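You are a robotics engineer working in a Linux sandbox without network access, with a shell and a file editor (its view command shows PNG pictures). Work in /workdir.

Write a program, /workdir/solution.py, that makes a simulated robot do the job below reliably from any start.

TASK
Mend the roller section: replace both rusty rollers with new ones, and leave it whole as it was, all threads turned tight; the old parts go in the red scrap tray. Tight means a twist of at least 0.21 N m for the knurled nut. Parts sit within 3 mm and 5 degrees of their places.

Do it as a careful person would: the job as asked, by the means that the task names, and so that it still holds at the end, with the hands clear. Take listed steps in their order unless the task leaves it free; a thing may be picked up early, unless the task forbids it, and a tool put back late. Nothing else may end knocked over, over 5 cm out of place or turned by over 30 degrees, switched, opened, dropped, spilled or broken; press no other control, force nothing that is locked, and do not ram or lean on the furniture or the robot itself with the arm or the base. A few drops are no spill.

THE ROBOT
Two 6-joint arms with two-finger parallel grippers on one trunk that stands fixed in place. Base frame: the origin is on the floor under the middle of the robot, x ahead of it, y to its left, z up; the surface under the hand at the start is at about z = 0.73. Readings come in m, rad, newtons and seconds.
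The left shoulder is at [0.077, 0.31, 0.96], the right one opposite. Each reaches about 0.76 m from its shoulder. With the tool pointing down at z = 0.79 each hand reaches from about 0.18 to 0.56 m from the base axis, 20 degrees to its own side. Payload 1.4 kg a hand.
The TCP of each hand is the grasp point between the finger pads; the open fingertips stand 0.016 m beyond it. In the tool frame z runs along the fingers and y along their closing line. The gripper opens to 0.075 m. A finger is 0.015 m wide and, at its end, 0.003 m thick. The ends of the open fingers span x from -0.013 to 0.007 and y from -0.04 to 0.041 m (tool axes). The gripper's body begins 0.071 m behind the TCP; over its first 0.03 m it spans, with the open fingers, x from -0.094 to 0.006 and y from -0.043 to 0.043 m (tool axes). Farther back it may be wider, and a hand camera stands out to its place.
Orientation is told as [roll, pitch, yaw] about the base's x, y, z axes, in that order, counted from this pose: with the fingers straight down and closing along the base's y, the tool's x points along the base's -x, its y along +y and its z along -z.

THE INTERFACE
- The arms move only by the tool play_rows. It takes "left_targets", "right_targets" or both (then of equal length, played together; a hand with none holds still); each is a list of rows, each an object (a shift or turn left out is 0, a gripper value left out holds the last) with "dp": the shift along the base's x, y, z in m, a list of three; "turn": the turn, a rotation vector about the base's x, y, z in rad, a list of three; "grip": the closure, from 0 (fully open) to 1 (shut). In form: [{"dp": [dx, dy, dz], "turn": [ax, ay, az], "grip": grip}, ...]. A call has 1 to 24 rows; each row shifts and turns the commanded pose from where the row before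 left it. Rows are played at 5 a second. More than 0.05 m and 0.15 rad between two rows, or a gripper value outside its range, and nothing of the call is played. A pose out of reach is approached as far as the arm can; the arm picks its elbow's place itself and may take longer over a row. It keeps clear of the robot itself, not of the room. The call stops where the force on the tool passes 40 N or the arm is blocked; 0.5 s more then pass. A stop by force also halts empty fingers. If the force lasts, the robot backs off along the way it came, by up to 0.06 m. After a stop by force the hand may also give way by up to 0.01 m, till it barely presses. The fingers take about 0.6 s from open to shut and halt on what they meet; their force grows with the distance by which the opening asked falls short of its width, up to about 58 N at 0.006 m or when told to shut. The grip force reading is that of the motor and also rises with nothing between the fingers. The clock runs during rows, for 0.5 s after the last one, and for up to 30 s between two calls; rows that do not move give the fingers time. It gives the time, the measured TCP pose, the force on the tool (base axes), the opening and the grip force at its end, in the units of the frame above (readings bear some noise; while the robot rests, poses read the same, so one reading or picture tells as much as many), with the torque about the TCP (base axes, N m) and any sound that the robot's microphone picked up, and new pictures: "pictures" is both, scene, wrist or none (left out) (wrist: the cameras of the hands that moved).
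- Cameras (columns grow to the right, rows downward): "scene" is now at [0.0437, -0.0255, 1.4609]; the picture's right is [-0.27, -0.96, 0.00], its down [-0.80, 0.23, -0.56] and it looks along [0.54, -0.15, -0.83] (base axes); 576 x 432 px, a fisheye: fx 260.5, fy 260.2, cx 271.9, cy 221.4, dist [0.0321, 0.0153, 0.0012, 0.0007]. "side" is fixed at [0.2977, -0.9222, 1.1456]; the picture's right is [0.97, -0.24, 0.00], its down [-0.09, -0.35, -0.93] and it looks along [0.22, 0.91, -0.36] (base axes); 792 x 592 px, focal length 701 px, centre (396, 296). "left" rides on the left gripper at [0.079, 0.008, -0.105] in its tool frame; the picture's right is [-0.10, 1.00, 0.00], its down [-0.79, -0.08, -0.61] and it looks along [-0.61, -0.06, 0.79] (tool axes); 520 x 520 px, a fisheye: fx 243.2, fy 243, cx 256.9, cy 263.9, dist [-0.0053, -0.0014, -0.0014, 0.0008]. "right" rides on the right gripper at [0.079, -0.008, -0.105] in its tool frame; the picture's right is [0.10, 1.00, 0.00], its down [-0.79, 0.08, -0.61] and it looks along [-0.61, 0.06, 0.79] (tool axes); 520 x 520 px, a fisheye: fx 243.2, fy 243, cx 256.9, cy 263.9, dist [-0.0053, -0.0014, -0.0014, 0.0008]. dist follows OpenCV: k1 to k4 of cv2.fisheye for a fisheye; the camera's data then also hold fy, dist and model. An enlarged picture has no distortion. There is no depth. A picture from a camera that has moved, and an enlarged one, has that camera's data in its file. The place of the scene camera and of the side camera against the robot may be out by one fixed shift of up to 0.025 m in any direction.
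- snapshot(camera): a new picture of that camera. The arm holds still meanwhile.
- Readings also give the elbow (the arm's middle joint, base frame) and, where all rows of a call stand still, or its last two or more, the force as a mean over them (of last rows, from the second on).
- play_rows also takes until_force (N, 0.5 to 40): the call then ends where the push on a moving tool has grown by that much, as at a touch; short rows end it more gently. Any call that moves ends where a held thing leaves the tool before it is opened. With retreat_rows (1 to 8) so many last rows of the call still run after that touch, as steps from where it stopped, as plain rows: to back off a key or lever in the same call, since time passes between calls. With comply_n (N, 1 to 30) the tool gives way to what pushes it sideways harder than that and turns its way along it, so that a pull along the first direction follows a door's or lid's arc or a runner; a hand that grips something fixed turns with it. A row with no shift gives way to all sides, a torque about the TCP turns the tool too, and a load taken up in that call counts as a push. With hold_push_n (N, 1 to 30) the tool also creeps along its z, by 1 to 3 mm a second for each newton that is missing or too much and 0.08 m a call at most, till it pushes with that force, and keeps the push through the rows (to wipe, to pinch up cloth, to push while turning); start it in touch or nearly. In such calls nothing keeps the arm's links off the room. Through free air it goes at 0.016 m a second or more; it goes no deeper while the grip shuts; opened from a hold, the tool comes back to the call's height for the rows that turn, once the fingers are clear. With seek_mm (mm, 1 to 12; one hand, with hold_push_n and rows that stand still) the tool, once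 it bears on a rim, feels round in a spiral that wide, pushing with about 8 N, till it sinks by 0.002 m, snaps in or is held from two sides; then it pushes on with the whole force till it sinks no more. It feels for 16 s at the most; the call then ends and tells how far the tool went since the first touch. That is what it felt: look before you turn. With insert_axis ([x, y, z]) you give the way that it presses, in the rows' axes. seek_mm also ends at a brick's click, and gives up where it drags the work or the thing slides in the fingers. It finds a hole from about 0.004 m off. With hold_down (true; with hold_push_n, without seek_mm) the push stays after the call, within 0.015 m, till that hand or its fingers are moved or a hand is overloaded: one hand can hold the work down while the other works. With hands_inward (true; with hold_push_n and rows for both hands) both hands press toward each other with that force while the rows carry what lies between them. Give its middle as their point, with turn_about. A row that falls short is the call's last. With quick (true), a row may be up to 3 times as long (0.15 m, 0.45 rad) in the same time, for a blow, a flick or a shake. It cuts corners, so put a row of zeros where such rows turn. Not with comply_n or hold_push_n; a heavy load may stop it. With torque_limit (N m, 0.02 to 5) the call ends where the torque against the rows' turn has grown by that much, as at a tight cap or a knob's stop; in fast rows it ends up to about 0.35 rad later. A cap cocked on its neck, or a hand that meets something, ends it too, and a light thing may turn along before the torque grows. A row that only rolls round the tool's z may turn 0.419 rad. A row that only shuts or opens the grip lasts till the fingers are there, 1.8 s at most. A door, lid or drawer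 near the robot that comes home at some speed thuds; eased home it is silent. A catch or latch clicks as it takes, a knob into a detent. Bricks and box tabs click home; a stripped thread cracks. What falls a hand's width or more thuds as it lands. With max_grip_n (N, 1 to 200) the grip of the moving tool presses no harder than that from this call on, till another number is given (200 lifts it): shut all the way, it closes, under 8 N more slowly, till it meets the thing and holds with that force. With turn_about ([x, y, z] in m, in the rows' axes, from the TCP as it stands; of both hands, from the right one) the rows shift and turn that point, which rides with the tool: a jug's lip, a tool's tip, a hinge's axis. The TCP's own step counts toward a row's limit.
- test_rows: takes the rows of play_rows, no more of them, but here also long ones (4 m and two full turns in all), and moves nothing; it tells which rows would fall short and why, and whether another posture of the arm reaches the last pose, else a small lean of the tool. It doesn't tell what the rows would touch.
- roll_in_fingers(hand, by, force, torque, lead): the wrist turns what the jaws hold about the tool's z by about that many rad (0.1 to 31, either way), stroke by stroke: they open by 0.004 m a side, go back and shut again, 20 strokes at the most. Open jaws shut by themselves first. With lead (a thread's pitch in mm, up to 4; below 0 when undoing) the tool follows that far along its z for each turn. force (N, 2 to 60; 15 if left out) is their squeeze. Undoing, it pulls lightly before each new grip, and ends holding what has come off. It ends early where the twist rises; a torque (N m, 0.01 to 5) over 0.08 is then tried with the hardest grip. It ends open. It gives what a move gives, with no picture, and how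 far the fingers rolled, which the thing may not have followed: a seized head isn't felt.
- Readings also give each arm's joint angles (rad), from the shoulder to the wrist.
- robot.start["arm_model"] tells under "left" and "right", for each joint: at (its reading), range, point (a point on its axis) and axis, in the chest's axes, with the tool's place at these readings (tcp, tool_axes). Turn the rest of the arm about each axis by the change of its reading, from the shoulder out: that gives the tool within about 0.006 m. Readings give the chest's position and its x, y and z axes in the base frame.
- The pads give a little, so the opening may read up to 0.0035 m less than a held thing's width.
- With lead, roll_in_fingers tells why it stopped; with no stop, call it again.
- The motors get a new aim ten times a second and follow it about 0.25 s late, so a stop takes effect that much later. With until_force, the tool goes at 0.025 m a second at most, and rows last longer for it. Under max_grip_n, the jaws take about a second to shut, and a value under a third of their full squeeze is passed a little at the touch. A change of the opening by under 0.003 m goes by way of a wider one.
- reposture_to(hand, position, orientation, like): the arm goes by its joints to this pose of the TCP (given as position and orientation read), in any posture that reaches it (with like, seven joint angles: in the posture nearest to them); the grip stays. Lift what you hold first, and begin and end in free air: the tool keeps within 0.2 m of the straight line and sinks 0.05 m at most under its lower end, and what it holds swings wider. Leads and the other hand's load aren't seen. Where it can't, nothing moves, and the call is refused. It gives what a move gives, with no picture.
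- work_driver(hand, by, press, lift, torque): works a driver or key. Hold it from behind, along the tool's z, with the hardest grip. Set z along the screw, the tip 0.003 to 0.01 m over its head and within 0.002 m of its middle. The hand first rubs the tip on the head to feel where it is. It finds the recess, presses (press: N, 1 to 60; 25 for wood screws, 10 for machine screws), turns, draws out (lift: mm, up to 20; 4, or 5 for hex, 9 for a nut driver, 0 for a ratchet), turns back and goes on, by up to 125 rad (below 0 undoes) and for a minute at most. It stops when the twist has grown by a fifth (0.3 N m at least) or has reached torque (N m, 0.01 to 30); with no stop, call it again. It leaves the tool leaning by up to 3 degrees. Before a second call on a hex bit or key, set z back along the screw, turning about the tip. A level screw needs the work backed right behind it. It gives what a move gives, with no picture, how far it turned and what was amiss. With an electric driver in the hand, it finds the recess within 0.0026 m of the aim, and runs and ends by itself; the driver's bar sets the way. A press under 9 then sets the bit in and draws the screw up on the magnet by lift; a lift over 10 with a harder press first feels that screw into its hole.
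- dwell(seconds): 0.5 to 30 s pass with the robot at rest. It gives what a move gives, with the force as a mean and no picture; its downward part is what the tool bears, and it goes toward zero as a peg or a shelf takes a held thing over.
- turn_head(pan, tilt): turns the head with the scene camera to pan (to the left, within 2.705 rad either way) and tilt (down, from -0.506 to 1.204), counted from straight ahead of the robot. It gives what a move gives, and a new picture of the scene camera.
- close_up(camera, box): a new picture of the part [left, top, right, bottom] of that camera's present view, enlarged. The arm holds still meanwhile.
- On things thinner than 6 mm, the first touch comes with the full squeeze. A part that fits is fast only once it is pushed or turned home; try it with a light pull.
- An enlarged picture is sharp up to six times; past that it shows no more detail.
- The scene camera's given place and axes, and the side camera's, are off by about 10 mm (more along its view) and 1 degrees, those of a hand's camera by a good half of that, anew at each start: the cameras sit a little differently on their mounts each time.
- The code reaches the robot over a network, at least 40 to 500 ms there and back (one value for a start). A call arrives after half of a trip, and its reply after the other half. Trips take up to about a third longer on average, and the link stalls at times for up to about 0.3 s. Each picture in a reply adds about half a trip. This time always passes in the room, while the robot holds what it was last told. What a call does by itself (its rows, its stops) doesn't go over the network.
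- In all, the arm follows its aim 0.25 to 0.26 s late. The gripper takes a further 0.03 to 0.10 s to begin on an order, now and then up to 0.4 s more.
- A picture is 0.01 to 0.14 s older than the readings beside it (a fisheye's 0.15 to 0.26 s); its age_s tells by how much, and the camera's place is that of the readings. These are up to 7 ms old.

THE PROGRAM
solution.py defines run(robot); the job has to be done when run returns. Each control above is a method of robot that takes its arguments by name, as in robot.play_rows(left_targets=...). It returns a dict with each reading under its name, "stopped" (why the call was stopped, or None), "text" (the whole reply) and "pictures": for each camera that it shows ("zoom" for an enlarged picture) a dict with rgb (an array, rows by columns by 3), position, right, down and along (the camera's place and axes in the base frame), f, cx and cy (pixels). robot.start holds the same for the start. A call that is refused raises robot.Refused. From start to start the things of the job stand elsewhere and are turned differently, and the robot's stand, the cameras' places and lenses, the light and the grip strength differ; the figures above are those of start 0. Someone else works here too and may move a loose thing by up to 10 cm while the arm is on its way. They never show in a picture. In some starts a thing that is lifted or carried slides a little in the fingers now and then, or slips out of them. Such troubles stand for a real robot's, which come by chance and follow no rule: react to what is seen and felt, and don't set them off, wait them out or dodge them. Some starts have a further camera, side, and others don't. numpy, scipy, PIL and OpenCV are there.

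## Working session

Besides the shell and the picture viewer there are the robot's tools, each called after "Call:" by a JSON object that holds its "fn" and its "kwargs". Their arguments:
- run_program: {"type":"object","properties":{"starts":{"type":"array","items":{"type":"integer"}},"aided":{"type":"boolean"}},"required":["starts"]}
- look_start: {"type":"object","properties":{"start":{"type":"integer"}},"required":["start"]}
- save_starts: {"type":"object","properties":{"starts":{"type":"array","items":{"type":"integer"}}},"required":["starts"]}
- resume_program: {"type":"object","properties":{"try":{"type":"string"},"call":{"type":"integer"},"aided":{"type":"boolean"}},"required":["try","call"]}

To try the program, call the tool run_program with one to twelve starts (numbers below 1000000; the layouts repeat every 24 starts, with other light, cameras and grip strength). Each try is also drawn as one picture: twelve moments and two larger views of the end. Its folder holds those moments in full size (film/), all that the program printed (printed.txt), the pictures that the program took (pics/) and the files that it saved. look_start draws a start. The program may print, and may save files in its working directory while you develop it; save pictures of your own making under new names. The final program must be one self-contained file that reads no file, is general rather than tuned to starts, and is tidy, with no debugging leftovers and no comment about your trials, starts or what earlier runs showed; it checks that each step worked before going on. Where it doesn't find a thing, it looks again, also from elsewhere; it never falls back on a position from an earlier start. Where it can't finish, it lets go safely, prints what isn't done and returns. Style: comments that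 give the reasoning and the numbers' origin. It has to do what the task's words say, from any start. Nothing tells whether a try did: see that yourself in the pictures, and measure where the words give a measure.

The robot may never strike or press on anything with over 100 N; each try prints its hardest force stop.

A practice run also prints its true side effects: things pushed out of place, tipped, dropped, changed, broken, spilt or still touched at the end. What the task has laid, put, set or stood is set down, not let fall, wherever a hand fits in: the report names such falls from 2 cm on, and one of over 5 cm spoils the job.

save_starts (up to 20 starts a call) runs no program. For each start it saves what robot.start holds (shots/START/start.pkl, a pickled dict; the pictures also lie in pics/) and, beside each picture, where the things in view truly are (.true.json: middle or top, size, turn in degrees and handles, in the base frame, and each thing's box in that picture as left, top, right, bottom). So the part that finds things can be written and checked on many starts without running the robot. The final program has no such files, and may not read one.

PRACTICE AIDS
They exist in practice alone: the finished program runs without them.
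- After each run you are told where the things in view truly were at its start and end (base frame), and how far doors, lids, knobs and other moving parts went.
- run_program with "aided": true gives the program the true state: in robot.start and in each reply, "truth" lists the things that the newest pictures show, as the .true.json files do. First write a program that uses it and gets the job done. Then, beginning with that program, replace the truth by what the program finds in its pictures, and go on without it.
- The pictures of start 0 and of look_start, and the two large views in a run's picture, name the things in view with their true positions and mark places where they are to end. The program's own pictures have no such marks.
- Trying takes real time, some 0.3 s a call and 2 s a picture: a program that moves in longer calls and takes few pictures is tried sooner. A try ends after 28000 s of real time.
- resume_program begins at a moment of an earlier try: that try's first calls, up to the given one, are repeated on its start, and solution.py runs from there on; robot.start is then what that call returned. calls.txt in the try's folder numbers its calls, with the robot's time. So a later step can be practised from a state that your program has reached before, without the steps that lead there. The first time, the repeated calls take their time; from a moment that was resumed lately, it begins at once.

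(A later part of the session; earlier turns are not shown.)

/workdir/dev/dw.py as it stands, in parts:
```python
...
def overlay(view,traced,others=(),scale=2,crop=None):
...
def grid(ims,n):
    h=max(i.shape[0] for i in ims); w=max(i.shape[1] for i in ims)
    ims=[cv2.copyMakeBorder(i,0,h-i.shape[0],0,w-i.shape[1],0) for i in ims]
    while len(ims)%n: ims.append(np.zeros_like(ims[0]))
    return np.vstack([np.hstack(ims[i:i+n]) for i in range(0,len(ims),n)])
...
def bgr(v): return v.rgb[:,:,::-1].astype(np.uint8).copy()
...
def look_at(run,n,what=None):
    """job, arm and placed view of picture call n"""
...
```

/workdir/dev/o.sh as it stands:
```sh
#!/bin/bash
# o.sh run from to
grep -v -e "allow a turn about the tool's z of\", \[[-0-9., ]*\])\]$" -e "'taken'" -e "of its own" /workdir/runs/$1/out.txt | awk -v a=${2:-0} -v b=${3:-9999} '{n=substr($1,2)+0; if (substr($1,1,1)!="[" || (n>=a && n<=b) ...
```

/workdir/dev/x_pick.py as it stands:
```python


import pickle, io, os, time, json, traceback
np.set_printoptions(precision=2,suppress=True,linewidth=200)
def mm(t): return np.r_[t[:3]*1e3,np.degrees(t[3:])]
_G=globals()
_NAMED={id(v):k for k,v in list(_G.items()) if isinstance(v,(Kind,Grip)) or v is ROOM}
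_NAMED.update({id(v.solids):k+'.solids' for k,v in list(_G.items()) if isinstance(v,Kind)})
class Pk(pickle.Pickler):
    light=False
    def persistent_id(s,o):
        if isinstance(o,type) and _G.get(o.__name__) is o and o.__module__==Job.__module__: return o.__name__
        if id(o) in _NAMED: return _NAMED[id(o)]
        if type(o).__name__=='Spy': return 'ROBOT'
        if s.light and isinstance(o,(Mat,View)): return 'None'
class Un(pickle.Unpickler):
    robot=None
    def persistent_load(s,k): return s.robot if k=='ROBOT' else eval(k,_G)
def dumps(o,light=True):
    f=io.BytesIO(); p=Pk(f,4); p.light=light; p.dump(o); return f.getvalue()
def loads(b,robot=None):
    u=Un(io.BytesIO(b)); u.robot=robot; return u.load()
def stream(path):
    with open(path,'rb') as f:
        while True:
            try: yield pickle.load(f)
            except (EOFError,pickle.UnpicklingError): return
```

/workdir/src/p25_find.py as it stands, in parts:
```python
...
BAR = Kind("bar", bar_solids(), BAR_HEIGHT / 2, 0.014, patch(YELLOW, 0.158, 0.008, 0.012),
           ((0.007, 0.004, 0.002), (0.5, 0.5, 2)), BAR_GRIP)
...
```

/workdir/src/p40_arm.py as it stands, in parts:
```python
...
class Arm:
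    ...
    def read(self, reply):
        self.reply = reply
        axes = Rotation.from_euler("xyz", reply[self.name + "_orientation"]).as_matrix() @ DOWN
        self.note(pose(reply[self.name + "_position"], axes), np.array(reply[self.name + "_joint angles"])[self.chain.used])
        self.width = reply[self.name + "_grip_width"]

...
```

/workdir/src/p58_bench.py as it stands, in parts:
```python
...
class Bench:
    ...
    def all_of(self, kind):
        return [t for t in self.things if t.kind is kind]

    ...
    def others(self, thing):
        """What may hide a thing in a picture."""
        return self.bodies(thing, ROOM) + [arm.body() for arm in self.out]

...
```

```bash
cd /workdir; cat src/p60_job.py dev/x_tail.py
```

```text
class Job(Bench):
    """The moves of the repair. Each step starts from what is known, so that it can be begun again at any point."""

    def attempt(self, step, *args):
        """Does a step, with new tries after setbacks."""
        for self.setbacks in range(9):
            try:
                if self.setbacks:
                    self.recover()
                return step(*args)
            except Setback as setback:
                reason = str(setback)
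        raise GiveUp(reason)

    def recover(self):
        """Brings the working hand into free air, with its load if it still has it."""
        for arm in self.out:
            if arm.held and not arm.held.kind.grip.fits(arm.width):
                arm.held.lost = True
                arm.carry(None)
            if not arm.held and arm.reply[arm.name + "_gripper_force"] > 5:
                arm.set_width(min(arm.width + 0.018, FULL_OPENING))
            if arm.tool[2, 3] < TABLE_Z + 0.12 or not arm.aim_known:
                above = lifted(arm, arm.q, 0.05)
                arm.follow(route(arm, above, arm.width, []) + arm.run_up(above))

    def holder(self, thing):
        return next((arm for arm in self.arms if arm.held is thing), None)

    def reach(self, arm, thing, T):
        """Puts the open fingers around a thing at the tool pose T, which follows the thing if that is a little off.
        False if something has been moved by more, so that the way has to be planned anew."""
        grip, before = thing.kind.grip, thing.T
        self.go(arm, T @ BACK, grip.opening)
        view = self.look(arm)
        if not thing.seated or thing.kind is NUT:
            self.locate(view, thing)
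        if miss(before, thing.T, grip.span) > 0.006 or self.changes(view, T[:3, 3], thing):
            return False
        T = thing.T @ inv(before) @ T
        arm.settle(T @ BACK, 0.002, 0.03)
        arm.glide(T, 0.04)
        if miss(arm.tool, T, 0.03) > 0.006:
            raise Setback(f"the fingers did not get around the {thing.kind.name}")
        return True

    def seize(self, arm, thing):
        """Grips a thing and lifts it clear; one that sticks is let be."""
        grip, start, height = thing.kind.grip, arm.tool, thing.T[2, 3]
        arm.set_width(0.0)
        if not grip.fits(arm.width):
            raise Setback(f"the fingers did not close on the {thing.kind.name}")
        arm.carry(thing)
        thing.seated = False
        arm.glide(raised(arm.tool, grip.lift), 0.03, free=False)
        if thing.T[2, 3] - height < 0.5 * grip.lift:
            arm.glide(start, 0.03, free=False)
            self.let_go(arm, grip)
            raise Setback(f"the {thing.kind.name} sticks")
        self.check_grasp(arm)

    def lower(self, arm, goals, costs, within):
        """Sets the held thing down at the best of some poses, aimed to `within` m. False if none is in reach, and
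        None if something there has been moved."""
        thing, grip = arm.held, arm.held.kind.grip
        cost = strain(arm, goals @ inv(arm.grasp), grip, self.bodies(thing), costs)
        if not np.isfinite(cost.min()):
            return False
        goal = goals[cost.argmin()]
        above = raised(goal, grip.lift)
        self.go(arm, above @ inv(arm.grasp))
        if self.changes(self.check_grasp(arm), goal[:3, 3], thing):
            return None
        for _ in range(3):
            if miss(thing.T, above, grip.span) < within:
                break
            arm.settle(above @ inv(arm.grasp), within, grip.span)
            self.check_grasp(arm)
        arm.glide(raised(goal, -0.002) @ inv(arm.grasp), 0.025, free=False, rest=1)
        arm.glide(raised(goal, -0.002) @ inv(arm.grasp), 0.025, free=False, push=3.0)
        if thing.T[2, 3] - goal[2, 3] > 0.002 + within:
            raise Setback(f"the {thing.kind.name} did not go down into its place")
        return True

    def let_go(self, arm, grip):
        arm.carry(None)
        arm.set_width(grip.opening)
        arm.glide(arm.tool @ BACK, 0.06)

    def places(self, thing, step=0.015, turn=15):
        """Free places on the mat for a thing; near ones are the cheaper."""
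        kept_free = [body for owner, body in self.reserved.items() if owner is not thing]
        poses, costs = spots(thing, self.mat, self.bodies(thing) + kept_free, step, turn)
        costs += 5 * np.linalg.norm(poses[:, :3, 3] - thing.T[:3, 3], axis=1)
        costs += 0.5 * (1 - poses[:, :3, 0] @ thing.T[:3, 0])
        kept = np.argsort(costs)[:300]
        return poses[kept], costs[kept]

    def plan(self, thing, goals, costs):
        """The arm and the tool pose to take a thing with, and where that arm is to put it: at the goals if one arm
        can do it all, else at a stop from which either can take it on."""
        grip, obstacles = thing.kind.grip, self.bodies(thing)
        thing.T = raised(thing.T, max(0, TABLE_Z + thing.kind.rest - thing.T[2, 3]))
        options = []
        for arm in self.arms:
            cost, tools = best_holds(arm, grip, thing.T[None], [0], goals, obstacles)
            cost += costs + (arm not in self.out)
            options.append((cost.min(), arm, tools[cost.argmin()], goals, costs))
        # A way that strains the arm badly is worse than a second pick, which counts as 6.
        if min(option[0] for option in options) > 12:
            stops, onward = self.places(thing, 0.04, 30)
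            empty = self.empty_seats(thing) if grip is ROLLER_GRIP else []
            stops, onward = np.array([*stops, *empty]), np.r_[onward, np.zeros(len(empty))]
            onward += 6 + np.min([best_holds(arm, grip, goals, costs, stops, obstacles)[0] for arm in self.arms], 0)
            for arm in self.arms:
                cost, tools = best_holds(arm, grip, thing.T[None], [0], stops, obstacles)
                options.append(((cost + onward).min(), arm, tools[(cost + onward).argmin()], stops, onward))
        best = min(options, key=lambda option: option[0])
        if not np.isfinite(best[0]):
            raise Setback(f"no way was found to move the {thing.kind.name}")
        return best[1:]

    def move(self, thing, choose_goals, within, done):
        """Takes a thing toward the poses that `choose_goals` gives with their costs, until it is seen to be `done`."""
        grip = thing.kind.grip
        for _ in range(10):
            self.search(thing)
            arm = self.holder(thing)
            if arm is None and done(thing):
                return
            stops, costs = goals, _ = choose_goals(thing)
            if arm is None:
                arm, T, stops, costs = self.plan(thing, goals, costs)
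                if not self.reach(arm, thing, T):
                    continue
                self.seize(arm, thing)
            down = self.lower(arm, *variants(grip, stops, costs), within if stops is goals else 0.002)
            if down is False:
                down = self.lower(arm, *variants(grip, *self.places(thing, 0.03, 30)), 0.004)
            if down:
                self.let_go(arm, grip)
                self.locate(self.look(arm), thing)
        raise Setback(f"the {thing.kind.name} did not get to its place")

    def reserve(self, bar):
        """Keeps a place free for a long thing, lest small ones are parked in the middle of it."""
        poses, costs = self.places(bar)
        others = self.bodies(bar, *self.all_of(NUT))
        costs += np.min([best_holds(arm, BAR_GRIP, bar.T[None], [0], poses, others)[0] for arm in self.arms], 0)
        self.reserved[bar] = bar.at(poses[costs.argmin()])

    def park(self, thing):
        """Lays a part on the mat, clear of the section."""
        def parked(thing):
            clear = clearance(thing.T[None], thing.kind.grip.balls, [self.frame])[0] > 0.004
            return clear and thing.T[2, 3] < TABLE_Z + thing.kind.rest + 0.008

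        self.move(thing, self.places, 0.004, parked)
        self.reserved.pop(thing, None)

    def scrap(self, roller):
        tray, olds = self.all_of(TRAY)[0], self.all_of(OLD_ROLLER)

        def inside(thing):
            """Both ends of the axle are within the walls and under their rim."""
            return np.all(np.abs(apply(inv(tray.T) @ thing.T, (-0.1 * X, 0.1 * X))) < (0.121, 0.076, 0.04))

        def goals(thing):
            poses, costs = tray_places(self.arms, tray, self.bodies(thing), not any(map(inside, olds)))
            if not len(poses):
                raise Setback("there is no room in the tray")
            return poses, costs

        if self.holder(roller) is None:
            self.search(tray)
            self.locate(self.look_at(tray.T[:3, 3], self.varied((0.0, 0.6, -0.6))[0]), tray)
        self.move(roller, goals, 0.004, inside)

    def seat(self, part, within):
        """Puts a part in its place in the section and makes sure that it sits there."""
        self.move(part, lambda thing: (thing.home[None], np.zeros(1)), within, lambda thing: misfit(thing) < 1)
        part.seated = True
        if part.kind is BAR:
            part.T = part.home

    def wrench(self, nut):
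        options = [(*turning(arm, nut.home[:3, 3], self.bodies(nut)), arm) for arm in self.arms]
        merit, grasp, window, arm = max(options, key=lambda option: option[0] + (option[3] in self.out))
        if grasp is None:
            raise GiveUp("a nut is out of reach")
        return Wrench(arm, nut, grasp, window)

    def wrench_on(self, nut):
        """A hand around a nut that is on its stud."""
        wrench = self.wrench(nut)
        if not self.reach(wrench.arm, nut, wrench.nut_at(wrench.middle, wrench.turns) @ wrench.grasp):
            raise Setback("the nut is not as it was")
        wrench.turns = (nut.T[2, 3] - nut.home[2, 3]) / THREAD_PITCH
        return wrench

    def take_off(self, nut):
        self.search(nut)
        if nut.seated:
            wrench = self.wrench_on(nut)
            wrench.undo()
            self.check_grasp(wrench.arm)
        self.park(nut)

    def put_on(self, nut):
        """Brings a nut to its stud and starts it on the thread."""
        wrench = self.wrench(nut)
        arm = wrench.arm
        if self.holder(nut) is None:
            cost = strain(arm, nut.T @ NUT_GRIP.alike @ wrench.grasp, NUT_GRIP, self.bodies(nut))
            nut.T = nut.T @ NUT_GRIP.alike[cost.argmin()]
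            if not self.reach(arm, nut, nut.T @ wrench.grasp):
                raise Setback("the nut has been moved")
            self.seize(arm, nut)
        # The nearer to the window's end it goes on, the longer is the first stroke, which has to catch the thread.
        starts = np.array([wrench.nut_at(a, THREAD_TURNS) for a in np.linspace(wrench.last, wrench.middle, 6)])
        if not self.lower(arm, starts, 0.3 * np.arange(6), 0.0006):
            raise Setback("the nut can't be brought over its stud")
        arm.carry(None)
        nut.seated = True
        wrench.catch()
        return wrench

    def screw_on(self, nut):
        self.search(nut)
        wrench = self.wrench_on(nut) if nut.seated else self.put_on(nut)
        wrench.do_up()
        wrench.swing(wrench.middle)
        wrench.arm.glide(wrench.arm.tool @ BACK, 0.06)
        self.locate(self.look(wrench.arm), nut)
        if misfit(nut) > 0.8:
            self.wrench_on(nut).undo()
            raise Setback("the nut jammed above its seat")

    def steps(self):
        """The repair as (what is to be done, step, arguments); the parts are known after the first step."""
        yield "find the parts", self.survey
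        for arm in sorted(self.arms, key=lambda arm: -np.linalg.norm(self.frame.T[:3, 3] - arm.chain.base)):
            yield "measure the arms", self.calibrate, arm
        for thing in self.spares + self.all_of(TRAY):
            yield "find the parts", self.search, thing
        nuts, bars, olds = (self.all_of(kind) for kind in (NUT, BAR, OLD_ROLLER))
        for bar in bars[::-1]:
            yield "find room for the bars", self.reserve, bar
        for nut in nuts:
            yield "take the nuts off", self.take_off, nut
        for bar in bars:
            yield "take the bars off", self.park, bar
        for old in olds:
            yield "put the rusty rollers in the tray", self.scrap, old
        if self.spares[0].home is None:
            # The seats are in the order of v, so the spares' ways don't cross.
            self.spares.sort(key=lambda spare: apply(inv(self.frame.T), spare.T[:3, 3])[1])
        for spare, old in zip(self.spares, olds):
            spare.home = old.home
            yield "fit the new rollers", self.seat, spare, 0.0015
        for bar in bars[::-1]:
            yield "put the bars back", self.seat, bar, 0.0008
        for nut in nuts[::-1]:
            yield "screw the nuts tight", self.screw_on, nut
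        for arm in self.arms:
            yield "clear the hands", self.stow, arm


def run(robot):
    job = Job(robot)
    for task, *step in job.steps():
        try:
            job.attempt(*step)
        except GiveUp as reason:
            print(f"Not done: could not {task} ({reason}).")
            return


OUT=open('out.txt','w'); CALLS=open('calls.pkl','wb'); STATES=open('states.pkl','wb')
class S: n=0; t=0; job=None; truth=[]; F=None; tag=''; cpu=time.process_time(); last={}
def P(*a): print('[%d %.0f]'%(S.n,S.t),*a,file=OUT); OUT.flush()
class Spy:
    def __init__(s,r): s._r=r; s.start=r.start; s.Refused=r.Refused
    def __getattr__(s,name):
        def f(**k):
            r=getattr(s._r,name)(**k); S.n+=1; S.t=r.get('time',S.t)
            if r.get('truth'): S.truth=r['truth']
            if 'left_position' in r: S.last=r
            pickle.dump(dict(n=S.n,name=name,tag=S.tag,args=k,r={a:b for a,b in r.items() if a!='pictures'},pics={c:{a:(b if a!='rgb' else cv2.imencode('.png',b)[1]) for a,b in p.items()} for c,p in r.get('pictures',{}).items()}),CALLS); CALLS.flush()
            odd=[a for a in r if a not in s.start and 'allow a turn' not in a and 'of its own' not in a and a not in ('taken','stops so far') and a not in('stopped','truth','pictures','text') and 'mean' not in a]
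            if r.get('stopped') or odd: P('   !',(r.get('stopped') or '')[:130],[(a,r[a]) for a in odd])
            return r
        return f
def state(what,**k): pickle.dump(dict(n=S.n,what=what,job=dumps(S.job),**k),STATES); STATES.flush()
TN={'nut':'knurled nut','bar':'guide bar','rusty roller':'rusty roller','new roller':'steel roller','scrap tray':'red scrap tray','cradle':'roller cradle'}
def inF(T):
    A=inv(S.job.frame.T)@T; return np.r_[A[:3,3]*1e3,np.degrees(wrap(heading(A[:3,0]),np.pi)),np.degrees(np.arcsin(A[2,0]))].round(1)
def terr(thing):
    if S.F is None:
        b=[t for t in S.truth if t['name']=='guide bar']
        if len(b)==2 and all(t.seated for t in S.job.all_of(BAR)):
            c=np.mean([t['centre'] for t in b],0); F=pose((c[0],c[1],0.73),rot(Z*np.radians(b[0]['yaw']+90)))
            S.F=F if F[:3,0]@S.job.frame.T[:3,0]>0 else F@turned(Z*np.pi)
        if S.F is None: return ''
    T=S.F@inv(S.job.frame.T)@thing.T
    c=[t for t in S.truth if t['name']==TN[thing.kind.name] and 'centre' in t]
    if not c: return ''
    t=min(c,key=lambda t:np.linalg.norm(T[:3,3]-t['centre']))
    return 'err %s yaw %.1f tilt(true) %.1f'%(((T[:3,3]-t['centre'])@S.F[:3,:3]*1e3).round(1),np.degrees(wrap(heading(T[:3,0])-np.radians(t['yaw']+90),np.pi)) if thing.kind is not NUT else 0,t.get('tilt',0))
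def hook(cls,name):
    def deco(g):
        f=getattr(cls,name); h=lambda *a,**k:g(f,*a,**k); h.__name__=name; setattr(cls,name,h)
    return deco
_fit=fit
def fit(*a,**k):
    r=_fit(*a,**k); S.share=r[1]; return r
@hook(Bench,'look')
def _(f,s,arm,*a,**k):
    state('look',arm=arm.name); T=arm.tool; v=f(s,arm,*a,**k)
    P('  look',arm.name[0],'placed %.2f'%S.share if v.placed else 'unplaced %.2f'%S.share,mm(between(T,arm.tool)).round(1)); return v
@hook(Bench,'locate')
def _(f,s,view,t):
    T=t.T; r=f(s,view,t); P('  locate',t.kind.name,'%.2f'%S.share,inF(t.T),'moved',mm(between(T,t.T)).round(1),terr(t)); state('located',arm=s.out[0].name); return r
@hook(Bench,'changes')
def _(f,s,*a):
    b=[t.T for t in s.things]; r=f(s,*a)
    for T,t in zip(b,s.things):
        if T is not t.T: P('  CHANGE',t.kind.name,inF(T),'->',inF(t.T),terr(t))
    return r
@hook(Bench,'check_grasp')
def _(f,s,arm,*a,**k):
    g=arm.grasp; r=f(s,arm,*a,**k); P('  grasp',arm.held.kind.name,'%.2f'%S.share,'w %.1f'%(arm.width*1e3),inF(arm.held.T),'slid',mm(between(g,arm.grasp)).round(1),terr(arm.held)); state('grasp',arm=arm.name); return r
@hook(Bench,'survey')
def _(f,s):
    f(s); P(' frame',s.frame.T[:3,3]*1e3,np.degrees(heading(s.frame.T[:3,0])).round(1),'leaflet',[inF(b.T) for b in s.fixtures[2:]])
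    for t in s.things:
        if not t.seated: P('  ',t.kind.name,'LOST' if t.lost else inF(t.T),terr(t))
@hook(Bench,'search')
def _(f,s,t):
    if t.lost: P(' SEARCH',t.kind.name); f(s,t); P(' found',inF(t.T),terr(t))
@hook(Job,'plan')
def _(f,s,thing,goals,costs):
    r=f(s,thing,goals,costs); H=inv(thing.T)@r[1]
    P(' plan %s[%s off%.0f p%.0f t%.0f%s]'%(thing.kind.name,r[0].name[0],H[0,3]*1e3,np.degrees(np.arcsin(r[1][:3,2]@thing.T[:3,0])),np.degrees(np.arcsin(r[1][2,1])),'' if r[2] is goals else ' VIA')); return r
@hook(Job,'reach')
def _(f,s,arm,thing,T):
    b=thing.T; r=f(s,arm,thing,T)
    P(' reach',r,mm(between(thing.T@inv(b)@T,arm.tool)).round(1) if r else ''); return r
@hook(Job,'lower')
def _(f,s,arm,*a,**k):
    t=arm.held; r='failed'
    try: r=f(s,arm,*a,**k); return r
    finally: P(' lower',r,inF(t.T),'F',arm.reply[arm.name+'_contact_force'])
@hook(Job,'wrench')
def _(f,s,*a):
    w=f(s,*a); P(' turn[%s lean%.0f win%.0f]'%(w.arm.name[0],np.degrees(np.arccos(-w.grasp[2,2])),np.degrees(w.last-w.first))); return w
@hook(Wrench,'stroke')
def _(f,s,*a,**k):
    r=f(s,*a,**k); n=s.arm.name; rp=s.arm.reply
    P('  stroke','' if r else 'STALL','%.2f'%s.turns,'w %.1f'%(s.arm.width*1e3),'G',rp[n+'_gripper_force'],'Tz',rp[n+'_torque'][2],'F',rp[n+'_contact_force'],'at',(((s.arm.tool@inv(s.grasp))[:3,3]-s.nut.home[:3,3])*1e3).round(1)); return r
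@hook(Setback,'__init__')
def _(f,s,*a):
    if 'torque' not in a[0]: P('SETBACK',a[0][:90])
    return f(s,*a)
@hook(Wrench,'comes_off')
def _(f,s):
    z=s.arm.tool[2,3]; g=s.arm.glide; zs=[]
    def spy(*a,**k): g(*a,**k); zs.append((round((s.arm.tool[2,3]-z)*1e3,1),s.arm.reply[s.arm.name+'_contact_force'][2]))
    s.arm.glide=spy
    try: r=f(s)
    finally: del s.arm.glide
    P('  pull',r,*['%.1f mm %.0f N;'%q for q in zs]); return r
def run(robot):
    r=Spy(robot); first=0; S.truth=robot.start.get('truth',[])
    cfg=json.load(open('/workdir/dev/cfg.json'))
    if robot.start.get('time',1)==0 and 'arm_model' in robot.start and not cfg.get('resume'): job=Job(r)
    else:
        run_,first=cfg['resume']; c=[c for c in stream(f'/workdir/runs/{run_}/check.pkl') if c['step']==first][0]
        job=loads(c['job'],r); S.n,S.t,S.F=c['n'],c['t'],c['F']
        if job.mat is None and first>0: job.mat=loads(open(f'/workdir/runs/{run_}/mat.pkl','rb').read())
    S.job=job; CK=open('check.pkl','wb')
    try:
        for i,(task,*step) in enumerate(job.steps()):
            if i<first: continue
            if i>=cfg.get('until',99): break
            if job.mat and not os.path.exists('mat.pkl'):
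                v,job.mat.views=job.mat.views,None; open('mat.pkl','wb').write(dumps(job.mat,False)); job.mat.views=v
            pickle.dump(dict(step=i,n=S.n,t=S.t,F=S.F,job=dumps(job)),CK); CK.flush()
            S.tag=task; P('STEP',i,step[0].__name__,*[a.kind.name for a in step[1:] if isinstance(a,Thing)],'cpu %.0f'%(time.process_time()-S.cpu))
            job.attempt(*step)
        if 'extra' in _G: extra(job)
        P('DONE')
    except GiveUp as e: P('GIVEUP',task,e); print('GIVEUP',task,e)
    except Exception: P(traceback.format_exc()); print('EXC')
```

```bash
cd /workdir; echo == 4; dev/o.sh 012_start4 0 999 | grep -v -e stroke -e " look " | tail -32; echo == 10; dev/o.sh 012_start10 0 999 | tail -60
```

```text
== 4
[229 665]   locate bar 0.91 [90.9  0.  66.  89.3 -2. ] moved [-2.4  7.2 -1.6 -0.2 -0.  -1.3] err [-3.1  0.   7. ] yaw 89.3 tilt(true) 0.0
[229 665]  reach False 
[229 665]  plan bar[r off-5 p25 t20]
[231 675]   locate bar 0.90 [91.2 -0.1 65.1 89.  -2.1] moved [ 0.3 -0.1 -1.  -0.2 -0.  -0.3] err [-2.8 -0.1  6.1] yaw 89.0 tilt(true) 0.0
[235 687]  reach True [ 0.4 -0.2  0.3 -0.   0.2  0. ]
[240 697] SETBACK the bar sticks
[240 697]  plan bar[r off-5 p25 t18]
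[242 704]   locate bar 0.98 [90.9 -0.  65.3 89.2 -2.6] moved [-0.5  0.6 -0.7 -0.   0.1  2.4] err [-2.1 -0.   6.3] yaw 89.2 tilt(true) 0.0
[242 704]  reach False 
[242 704]  plan bar[r off-5 p25 t18]
[244 712]   locate bar 1.00 [91.4 -1.3 65.3 88.9 -2.5] moved [ 0.5 -1.2  0.   0.   0.  -0.3] err [-1.6 -1.3  6.3] yaw 88.9 tilt(true) 0.0
[247 721]  reach True [-2.3  0.3 -4.  -0.1  0.5 -0.1]
[252 731] SETBACK the bar sticks
[252 731]  plan bar[r off-5 p25 t17]
[254 737]   locate bar 0.94 [91.3  0.1 65.4 89.2 -2.6] moved [ 0.1  2.1 -1.1 -0.   0.1  2.3] err [-2.7  0.1  6.4] yaw 89.2 tilt(true) 0.0
[254 737]  reach False 
[254 737]  plan bar[r off-5 p25 t17]
[256 745]   locate bar 0.97 [91.7 -0.8 65.2 89.  -2.5] moved [ 0.3 -0.9 -0.3  0.  -0.  -0.2] err [-2.3 -0.8  6.2] yaw 89.0 tilt(true) 0.0
[259 755]  reach True [-0.   0.1 -1.9 -0.1  0.3 -0.3]
[264 765] SETBACK the bar sticks
[264 765]  plan bar[r off-5 p25 t19]
[266 772]   locate bar 0.79 [ 88.  -10.8  77.1  89.3  -1.7] moved [-13.6 -11.3  -1.7  -0.2  -0.    2.1] err [ -5.  -10.8  18.1] yaw 89.3 tilt(true) 0.0
[266 772]  reach False 
[266 772]  plan bar[r off-5 p25 t19]
[268 781]   locate bar 0.74 [87.2 -9.5 75.1 89.1 -2. ] moved [-0.8  1.2 -2.  -0.2 -0.1 -0.3] err [-5.8 -9.5 16.1] yaw 89.1 tilt(true) 0.0
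[272 793]  reach True [ 2.  -1.8  2.6 -0.3 -0.6 -0.1]
[273 794] SETBACK the fingers did not close on the bar
[275 799]  plan bar[r off-5 p25 t19]
[277 808]   locate bar 0.79 [87.8 -8.9 73.9 89.1 -2.1] moved [ 0.6  0.6 -1.2 -0.1 -0.1 -0. ] err [-5.2 -8.9 14.9] yaw 89.1 tilt(true) 0.0
[279 814]  reach True [ 1.4 -0.3  4.6 -0.1 -0.6 -0.1]
[280 815] SETBACK the fingers did not close on the bar
[280 815] GIVEUP take the bars off the fingers did not close on the bar
== 10
[399 1096]   grasp bar 0.94 w 15.9 [ 91.6   0.3  99.2 -89.9  -0.5] slid [-0.2  0.1  0.1 -0.4 -0.5 -0. ] err [0.  3.5 3.2] yaw -89.9 tilt(true) 1.0
[401 1103] SETBACK the bar did not go down into its place
[401 1103]  lower failed [ 93.1  -0.1  89.9 -89.8  -0.6] F [-0.9, 0.9, 16.7]
[404 1109]   look l placed 0.99 [-0.1 -0.3 -0.1 -0.   0.1 -0. ]
[404 1109]   grasp bar 0.95 w 15.9 [90.6 -1.3 95.5 89.8  0.1] slid [-0.4 -0.1  0.7  0.   0.   0. ] err [0.5 1.9 3.5] yaw 89.8 tilt(true) 2.0
[408 1119]   look l placed 0.95 [-0.1 -0.2 -0.1 -0.   0.  -0.1]
[408 1119]   grasp bar 0.95 w 15.9 [ 92.7  -0.  100.1  90.    0.5] slid [ 0.2  0.  -0.2  0.3  0.6  0. ] err [1.1 3.2 3.1] yaw 90.0 tilt(true) 2.0
[412 1128]   look l placed 0.93 [-0.3 -0.5  0.1 -0.   0.1 -0.1]
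[412 1128]   grasp bar 0.94 w 15.9 [91.9 -0.2 98.9 89.9 -0.3] slid [-0.1 -0.   0.1 -0.2 -0.4 -0. ] err [0.3 3.  2.9] yaw 89.9 tilt(true) 1.0
[415 1134]   look l placed 0.99 [-0.  -0.3 -0.1 -0.   0.  -0. ]
[415 1134]   grasp bar 0.95 w 15.9 [ 93.1   0.7 101.5  89.9   0. ] slid [ 0.5  0.1 -0.8 -0.   0.1 -0.1] err [0.8 3.2 3.5] yaw 89.9 tilt(true) 1.0
[417 1141] SETBACK the bar did not go down into its place
[417 1141]  lower failed [ 93.6   0.3  89.9 -89.9  -0.4] F [-1.5, 0.0, 16.6]
[420 1147]   look l placed 0.99 [ 0.1 -0.5 -0.1  0.   0.  -0.1]
[420 1147]   grasp bar 0.95 w 15.9 [ 92.   -2.4 101.6  89.8   0.3] slid [-0.  -0.1  0.1  0.2  0.2  0. ] err [0.4 2.2 3.6] yaw 89.8 tilt(true) 1.0
[424 1156]   look l placed 0.95 [-0.1 -0.6  0.2 -0.   0.1 -0. ]
[424 1156]   grasp bar 0.93 w 15.9 [ 92.4   0.3 101.2  90.    0.1] slid [ 0.  -0.   0.  -0.   0.1 -0. ] err [0.9 3.5 3.2] yaw 90.0 tilt(true) 1.0
[426 1162] SETBACK the bar did not go down into its place
[426 1162]  lower failed [ 94.4  -0.2  90.  -89.8  -0.4] F [0.4, -0.2, 17.3]
[429 1168]   look l placed 0.99 [-0.2 -0.3  0.1  0.   0.1 -0. ]
[429 1168]   grasp bar 0.95 w 15.9 [ 93.5  -0.8 100.   90.   -0.3] slid [-0.3 -0.   0.3 -0.3 -0.4 -0. ] err [1.2 3.1 4. ] yaw 90.0 tilt(true) 1.0
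[433 1177]   look l placed 0.98 [-0.  -0.5 -0.1 -0.   0.1 -0. ]
[433 1177]   grasp bar 0.95 w 15.9 [ 92.7   0.2 101.4  90.    0.3] slid [ 0.2  0.  -0.2  0.2  0.3  0. ] err [1.1 3.4 3.4] yaw 90.0 tilt(true) 1.0
[437 1186]   look l placed 0.98 [ 0.3 -0.4 -0.2 -0.   0.   0. ]
[437 1186]   grasp bar 0.95 w 15.9 [ 93.1  -0.8 102.3 -89.9  -0.3] slid [-0.3 -0.   0.4 -0.2 -0.2 -0. ] err [0.1 3.8 2.3] yaw -89.9 tilt(true) 1.0
[441 1195]   look l placed 0.97 [ 0.  -0.4 -0.1  0.   0.  -0. ]
[441 1195]   grasp bar 0.94 w 15.9 [ 93.1  -0.6  99.3 -89.9   0.2] slid [ 0.2  0.  -0.3  0.2  0.2  0. ] err [0.8 3.3 3.3] yaw -89.9 tilt(true) 1.0
[443 1201] SETBACK the bar did not go down into its place
[443 1201]  lower failed [ 95.5  -1.2  89.7 -89.8  -0.6] F [-3.7, -1.1, 15.6]
[446 1207]   look l placed 0.99 [-0.  -0.5 -0.1 -0.   0.   0. ]
[446 1207]   grasp bar 0.93 w 15.9 [ 92.9  -0.5 100.4  90.   -0.1] slid [ 0.2  0.  -0.3  0.  -0.1 -0. ] err [0.6 3.4 4.4] yaw 90.0 tilt(true) 1.0
[450 1216]   look l placed 0.99 [ 0.  -0.4 -0.1 -0.   0.  -0. ]
[450 1216]   grasp bar 0.95 w 15.9 [93.7 -0.8 99.9 89.9 -0.4] slid [-0.3  0.   0.4 -0.3 -0.3 -0. ] err [0.7 3.8 2.9] yaw 89.9 tilt(true) 1.0
[454 1225]   look l placed 0.80 [ 0.1 -0.4 -0.   0.   0.  -0. ]
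[454 1225]   grasp bar 0.96 w 15.9 [ 91.8   0.4 101.3  90.   -0.2] slid [-0.1 -0.   0.1  0.1 -0.1 -0. ] err [0.9 2.9 3.3] yaw 90.0 tilt(true) 1.0
[458 1234]   look l placed 0.99 [-0.1 -0.4 -0.  -0.   0.1 -0. ]
[458 1234]   grasp bar 0.92 w 15.9 [ 93.5  -0.4  99.5 -89.9   0.1] slid [ 0.3  0.  -0.5  0.1  0.1 -0. ] err [1.2 3.5 3.5] yaw -89.9 tilt(true) 1.0
[460 1241] SETBACK the bar did not go down into its place
[460 1241]  lower failed [ 95.3  -0.2  90.  -89.8  -0.5] F [-0.3, 0.4, 16.5]
[463 1247]   look l placed 0.94 [ 0.1 -0.3 -0.1  0.   0.  -0.1]
[463 1247]   grasp bar 0.93 w 15.9 [92.  -0.3 99.8 89.8  0.5] slid [ 0.2 -0.  -0.2  0.2  0.3  0. ] err [0.4 1.5 3.8] yaw 89.8 tilt(true) 1.0
[466 1253]   look l placed 0.98 [ 0.  -0.5 -0.1 -0.   0.   0. ]
[466 1253]   grasp bar 0.93 w 15.9 [ 93.   -1.2 100.6 -89.9  -0.4] slid [-0.3 -0.   0.4 -0.3 -0.3 -0. ] err [0.  3.4 2.6] yaw -89.9 tilt(true) 1.0
[470 1262]   look l placed 0.84 [-0.3 -0.4  0.1 -0.1  0.1 -0. ]
[470 1262]   grasp bar 0.89 w 15.9 [ 92.3   1.1  99.6 -90.    0.2] slid [ 0.1  0.  -0.1  0.1  0.  -0. ] err [1.4 3.6 3.6] yaw -90.0 tilt(true) 2.0
[474 1270]   look l placed 0.96 [ 0.1 -0.3  0.1 -0.1  0.   0. ]
[474 1270]   grasp bar 0.92 w 15.9 [ 92.3   0.6  99.  -89.9   0.2] slid [ 0.1  0.  -0.1  0.1  0.1  0. ] err [0.7 3.8 3. ] yaw -89.9 tilt(true) 1.0
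[476 1277] SETBACK the bar did not go down into its place
[476 1277]  lower failed [ 93.7  -1.3  90.2 -90.   -0.4] F [-1.5, -0.4, 15.6]
[479 1283]   look l placed 0.98 [-0.1 -0.4 -0.2 -0.   0.1 -0. ]
[479 1283]   grasp bar 0.94 w 15.9 [ 94.2   0.5 101.1  90.   -0.1] slid [-0.2 -0.   0.3 -0.1 -0.1  0. ] err [0.5 3.  4.1] yaw 90.0 tilt(true) 1.0
[483 1292]   look l placed 0.98 [ 0.  -0.6 -0.1 -0.   0.   0. ]
[483 1292]   grasp bar 0.92 w 15.9 [90.7  0.9 98.  89.9  0.1] slid [-0.2 -0.   0.3 -0.1 -0.   0. ] err [0.5 2.7 3. ] yaw 89.9 tilt(true) 2.0
[487 1301]   look l placed 0.99 [-0.  -0.6 -0.  -0.   0.1  0. ]
[487 1301]   grasp bar 0.94 w 15.9 [ 93.6  -0.4  99.5 -89.9   0.3] slid [ 0.1 -0.  -0.1  0.2  0.3 -0. ] err [0.6 2.7 3.5] yaw -89.9 tilt(true) 1.0
[491 1310]   look l placed 0.98 [-0.1 -0.4  0.  -0.   0.  -0. ]
[491 1310]   grasp bar 0.93 w 15.9 [ 94.1  -0.5 101.6 -89.9   0.1] slid [-0.1  0.   0.1 -0.1  0.1  0. ] err [0.4 3.4 3.6] yaw -89.9 tilt(true) 1.0
[493 1317] SETBACK the bar did not go down into its place
[493 1317]  lower failed [ 95.   -1.   89.4 -89.9  -0.3] F [0.0, 0.1, 17.2]
[493 1317] GIVEUP put the bars back the bar did not go down into its place
```

```bash
cd /workdir; dev/o.sh 012_start10 372 399; echo; dev/o.sh 012_start10 0 372 | grep -e "bar" ; cat dev/dw.py
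```

```text
[374 1040]   look l placed 0.98 [-0.1 -0.5 -0.3 -0.   0.1 -0. ]
[374 1040]   grasp bar 0.92 w 15.9 [ 92.9   0.2 100.1 -90.    0.5] slid [ 0.3  0.  -0.3  0.2  0.5  0. ] err [1.3 3.4 3.1] yaw -90.0 tilt(true) 1.0
[378 1049]   look l placed 0.98 [-0.  -0.3 -0.2 -0.   0.   0. ]
[378 1049]   grasp bar 0.95 w 15.9 [ 92.6  -0.7  99.4 -89.8  -0.1] slid [-0.2 -0.   0.3 -0.1 -0.1  0. ] err [0.3 3.2 3.4] yaw -89.8 tilt(true) 1.0
[382 1058]   look l placed 0.94 [-0.  -0.4  0.  -0.   0.1 -0. ]
[382 1058]   grasp bar 0.94 w 15.9 [91.9 -0.8 99.  89.9 -0.2] slid [-0.   0.1  0.  -0.2 -0.2  0. ] err [1.  3.1 3. ] yaw 89.9 tilt(true) 1.0
[384 1064] SETBACK the bar did not go down into its place
[384 1064]  lower failed [92.6 -0.4 89.3 90.  -0.4] F [-0.8, -0.7, 16.9]
[387 1070]   look l placed 0.86 [ 0.  -0.6 -0.1  0.   0.  -0.1]
[387 1070]   grasp bar 0.94 w 15.9 [ 91.9  -1.3  99.2 -89.9  -0.7] slid [ 0.   0.1 -0.3 -0.2 -0.6 -0. ] err [0.3 1.9 3.2] yaw -89.9 tilt(true) 1.0
[391 1079]   look l placed 0.98 [-0.1 -0.4 -0.2 -0.   0.1 -0. ]
[391 1079]   grasp bar 0.95 w 15.9 [92.9  0.5 98.9 89.9  0.8] slid [ 0.4 -0.  -0.4  0.3  0.7  0. ] err [0.7 4.4 3.9] yaw 89.9 tilt(true) 2.0
[395 1088]   look l placed 0.99 [ 0.1 -0.5  0.1  0.   0.  -0. ]
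[395 1088]   grasp bar 0.95 w 15.9 [ 92.2   0.2  98.6 -89.9   0.1] slid [-0.  -0.   0.   0.1  0.   0. ] err [0.6 3.4 3.6] yaw -89.9 tilt(true) 1.0
[399 1096]   look l placed 0.91 [-0.1 -0.6 -0.  -0.   0.  -0.1]
[399 1096]   grasp bar 0.94 w 15.9 [ 91.6   0.3  99.2 -89.9  -0.5] slid [-0.2  0.1  0.1 -0.4 -0.5 -0. ] err [0.  3.5 3.2] yaw -89.9 tilt(true) 1.0

[25 83] STEP 6 reserve bar cpu 26
[25 83] STEP 7 reserve bar cpu 28
[98 339] STEP 10 park bar cpu 45
[98 339]  plan bar[l off10 p-25 t16]
[104 363] SETBACK the fingers did not get around the bar
[105 366]  plan bar[l off10 p-25 t16]
[110 380] SETBACK the fingers did not get around the bar
[111 384]  plan bar[l off10 p-25 t16]
[117 398]   grasp bar 0.90 w 15.3 [-92.9   2.7  97.8  89.1  -1.4] slid [ 5.1 -0.2  1.2 -5.1 -1.5  3.4] err [-1.3  3.8  1.8] yaw -89.9 tilt(true) 10.0
[120 406]   grasp bar 0.95 w 15.3 [179.1 -48.8  59.4  88.9   0.4] slid [ 1.2 -0.1  0.3 -0.3  0.8  0.2] err [-0.9  4.6  2.4] yaw 89.9 tilt(true) 6.0
[124 415]   grasp bar 0.93 w 15.3 [172.8 -45.7  48.8  89.2   0. ] slid [ 0.2  0.1 -0.2 -0.2 -0.   0. ] err [0.6 8.4 2.8] yaw -89.8 tilt(true) 4.0
[129 425]   locate bar 0.82 [175.5 -50.2  11.2  89.1  -0.3] moved [ 4.1 -0.3 -0.8 -0.  -0.3  0. ] err [1.2 4.6 2.2] yaw -89.9 tilt(true) 0.0
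[129 425] STEP 11 park bar cpu 66
[129 425]  plan bar[l off5 p-12 t0]
[138 450]   grasp bar 0.97 w 15.8 [93.   2.  97.  89.9  0.7] slid [ 1.5  0.9 -1.5  1.1  0.6  0.1] err [-1.4  2.4  0. ] yaw 89.9 tilt(true) 1.0
[140 456]   grasp bar 0.88 w 15.8 [-203.9 -152.3   48.6   89.9    0.7] slid [ 0.5  0.  -0.6  0.2 -0.2 -0. ] err [0.8 0.1 0.6] yaw 89.9 tilt(true) 1.0
[142 460]   grasp bar 0.91 w 15.8 [-203.  -152.3   53.    89.9   -0.3] slid [ 0.2  0.1 -0.3 -0.  -0.2 -0. ] err [1.  0.8 1. ] yaw 89.9 tilt(true) 1.0
[147 469]   locate bar 0.88 [-201.2 -154.3   11.9  -89.8   -0. ] moved [ 2.1 -1.8  1.6 -0.   0.   0. ] err [ 0.7 -1.9  2.9] yaw -89.8 tilt(true) 0.0
[342 968] STEP 16 seat bar cpu 175
[342 968]  plan bar[l off5 p-12 t-0]
[344 974]   locate bar 0.94 [-202.1 -147.5   12.   -90.     0.1] moved [-5.5  4.1  0.   0.1  0.1 -0.2] err [-0.3  4.9  3. ] yaw -90.0 tilt(true) 0.0
[344 974]  plan bar[l off5 p-12 t-0]
[346 976]   locate bar 0.86 [-201.5 -150.4   13.1  -89.9    0. ] moved [ 2.5 -1.5  1.1 -0.  -0.   0.1] err [0.4 2.  4.1] yaw -89.9 tilt(true) 0.0
[351 987]   grasp bar 0.94 w 15.9 [-198.7 -152.5   53.9  -90.    -0.4] slid [ 0.2  2.1  0.9 -0.9 -0.6  0.3] err [1.  2.  2.9] yaw -90.0 tilt(true) 0.0
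[353 992]   grasp bar 0.97 w 15.9 [ 94.9  -1.5 106.4  89.7  -0.2] slid [-0.2  0.  -0.1 -0.1 -0.1 -0. ] err [-0.2  1.   2.4] yaw 89.7 tilt(true) 1.0
[357 1001]   grasp bar 0.94 w 15.9 [ 93.3   1.4 102.1  90.    0.5] slid [ 0.3  0.  -0.4  0.2  0.6  0. ] err [1.  3.8 3.1] yaw 90.0 tilt(true) 1.0
[361 1010]   grasp bar 0.95 w 15.9 [ 91.7  -0.5  99.7 -89.6  -0.5] slid [-0.2  0.   0.2 -0.2 -0.5 -0.1] err [0.8 3.4 2.7] yaw -89.6 tilt(true) 1.0
[365 1018]   grasp bar 0.93 w 15.9 [92.4 -0.5 99.8 89.8  0.4] slid [ 0.2 -0.1 -0.1  0.4  0.7  0. ] err [0.8 4.1 2.8] yaw 89.8 tilt(true) 1.0
[367 1024] SETBACK the bar did not go down into its place
[370 1030]   grasp bar 0.95 w 15.9 [91.1  0.1 96.8 89.8 -0.3] slid [-0.3  0.   0.3 -0.3 -0.7 -0. ] err [0.9 3.3 3.8] yaw 89.8 tilt(true) 1.0
# development helpers (not part of the solution)
import sys, pickle, json, glob, os, time
for _f in ['p10_geom','p20_fit','p15_parts','p17_grip','p25_find','p30_kin','p40_arm','p50_plan','p55_nut','p58_bench','p60_job']:
    _f='/workdir/src/%s.py'%_f
    if os.path.exists(_f): exec(compile(open(_f).read(),_f,'exec'))
np.set_printoptions(precision=2,suppress=True,linewidth=170)
def load(path):
    d=json.load(open(path+'.json')); d['rgb']=cv2.imread(path+'.png')[:,:,::-1]; return d
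def overlay(view,traced,others=(),scale=2,crop=None):
    im=cv2.resize(view.rgb[:,:,::-1].astype(np.uint8),None,fx=scale,fy=scale,interpolation=cv2.INTER_CUBIC)
    o=Outline(view,traced,others,np.zeros(3))
    if len(o):
      f,w=match(view,o,2)
      for p,ff,ww in zip(o.pixels,f,w):
        q=(p+0.5)*scale-0.5
        cv2.circle(im,(int(q[0]*16),int(q[1]*16)),14,(0,255,0) if ww>0.25 and abs(ff)<1 else (255,0,255),-1,cv2.LINE_AA,4)
    if crop: im=im[crop[1]*scale:crop[3]*scale,crop[0]*scale:crop[2]*scale]
    return im
def mm(t): return np.r_[t[:3]*1e3,np.degrees(t[3:])]
def grid(ims,n):
    h=max(i.shape[0] for i in ims); w=max(i.shape[1] for i in ims)
    ims=[cv2.copyMakeBorder(i,0,h-i.shape[0],0,w-i.shape[1],0) for i in ims]
    while len(ims)%n: ims.append(np.zeros_like(ims[0]))
    return np.vstack([np.hstack(ims[i:i+n]) for i in range(0,len(ims),n)])
def oldlog(run): return pickle.load(open(f'/workdir/runs/{run}/log.pkl','rb'))
def getview(e,c=None):
    p=dict(e['pics'][c] if c else list(e['pics'].values())[0]); p['rgb']=cv2.imdecode(p['rgb'],1); return View(p)
def gettool(r,h): return pose(r[h+'_position'],Rotation.from_euler('xyz',r[h+'_orientation']).as_matrix()@DOWN)
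def whole(F):
    B=[Body(frame_solids(),F)]
    for u in (-RAIL_U,RAIL_U):
        B+= [Body(bar_solids(),F@pose((u,0,0.059),rot(Z*np.pi/2))),Body(nut_solids(),F@pose((u,0,0.082)))]
    for i,v in enumerate(SLOT_V): B.append(Body(roller_solids(i%2==1),F@pose((0,v,AXLE_Z))))
    return B
def bgr(v): return v.rgb[:,:,::-1].astype(np.uint8).copy()
def truth_of(k):
    tt={}
    for f in glob.glob(f'/workdir/shots/{k%24}/pics/*.true.json'):
        d=json.load(open(f))
        for t in d if isinstance(d,list) else d['things']: tt[t['name'],tuple(t.get('centre',t.get('top',())))]=t
    return list(tt.values())
def true_world(tt):
    g=lambda n:[t for t in tt if t['name']==n]
    b=g('guide bar'); c=np.mean([t['centre'] for t in b],0); F=pose((c[0],c[1],0.73),rot(Z*np.radians(b[0]['yaw']+90)))
    P=lambda t,z=None:pose((*t.get('centre',t.get('top'))[:2],t['centre'][2] if z is None else z),rot(Z*np.radians(t['yaw']+90)))
    w=dict(F=F,spares=[P(t) for t in g('steel roller') if t['centre'][2]<0.77],tray=P(g('red scrap tray')[0],0.73),cradle=P(g('roller cradle')[0],0.73))
    w['leaflet']=P(g('leaflet')[0],0.73)@pose((-0.0965,0,0)) if g('leaflet') else None
    return w
exec(open('/workdir/dev/x_pick.py').read())
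def calls(run): return {c['n']:c for c in stream(f'/workdir/runs/{run}/calls.pkl')}
def states(run): return list(stream(f'/workdir/runs/{run}/states.pkl'))
def look_at(run,n,what=None):
    """job, arm and placed view of picture call n"""
    C=calls(run); st=[s for s in states(run) if (s['n']==n-1 and s['what']=='look' if what is None else s['n']==n and s['what']==what)][0]
    job=loads(st['job']); arm=[a for a in job.arms if a.name==st['arm']][0]; v=getview(C[n])
    if what is None:
        arm.look=lambda: (arm.note(v.T@inv(arm.cal.mount),arm.q),arm.place(v),v)[2]
        job.look(arm)
    else: arm.place(v)
    return job,arm,v
```

```bash
cd /workdir; cat > /tmp/a.py <<'E'
exec(open('/workdir/dev/dw.py').read())
ims=[]
for n in (346,361):
    job,arm,v=look_at('012_start10',n,'located' if n==346 else 'grasp')
    b=arm.held or job.all_of(BAR)[1]
    ims.append(overlay(v,[b],job.others(b),2,(110,40,410,520)))
    if n==361: ims.append(cv2.resize(bgr(v),None,fx=2,fy=2,interpolation=cv2.INTER_CUBIC)[80:1040,220:820])
cv2.imwrite('/tmp/o.png',grid(ims,3))
E
python3 /tmp/a.py
```

```text
(no output)
```

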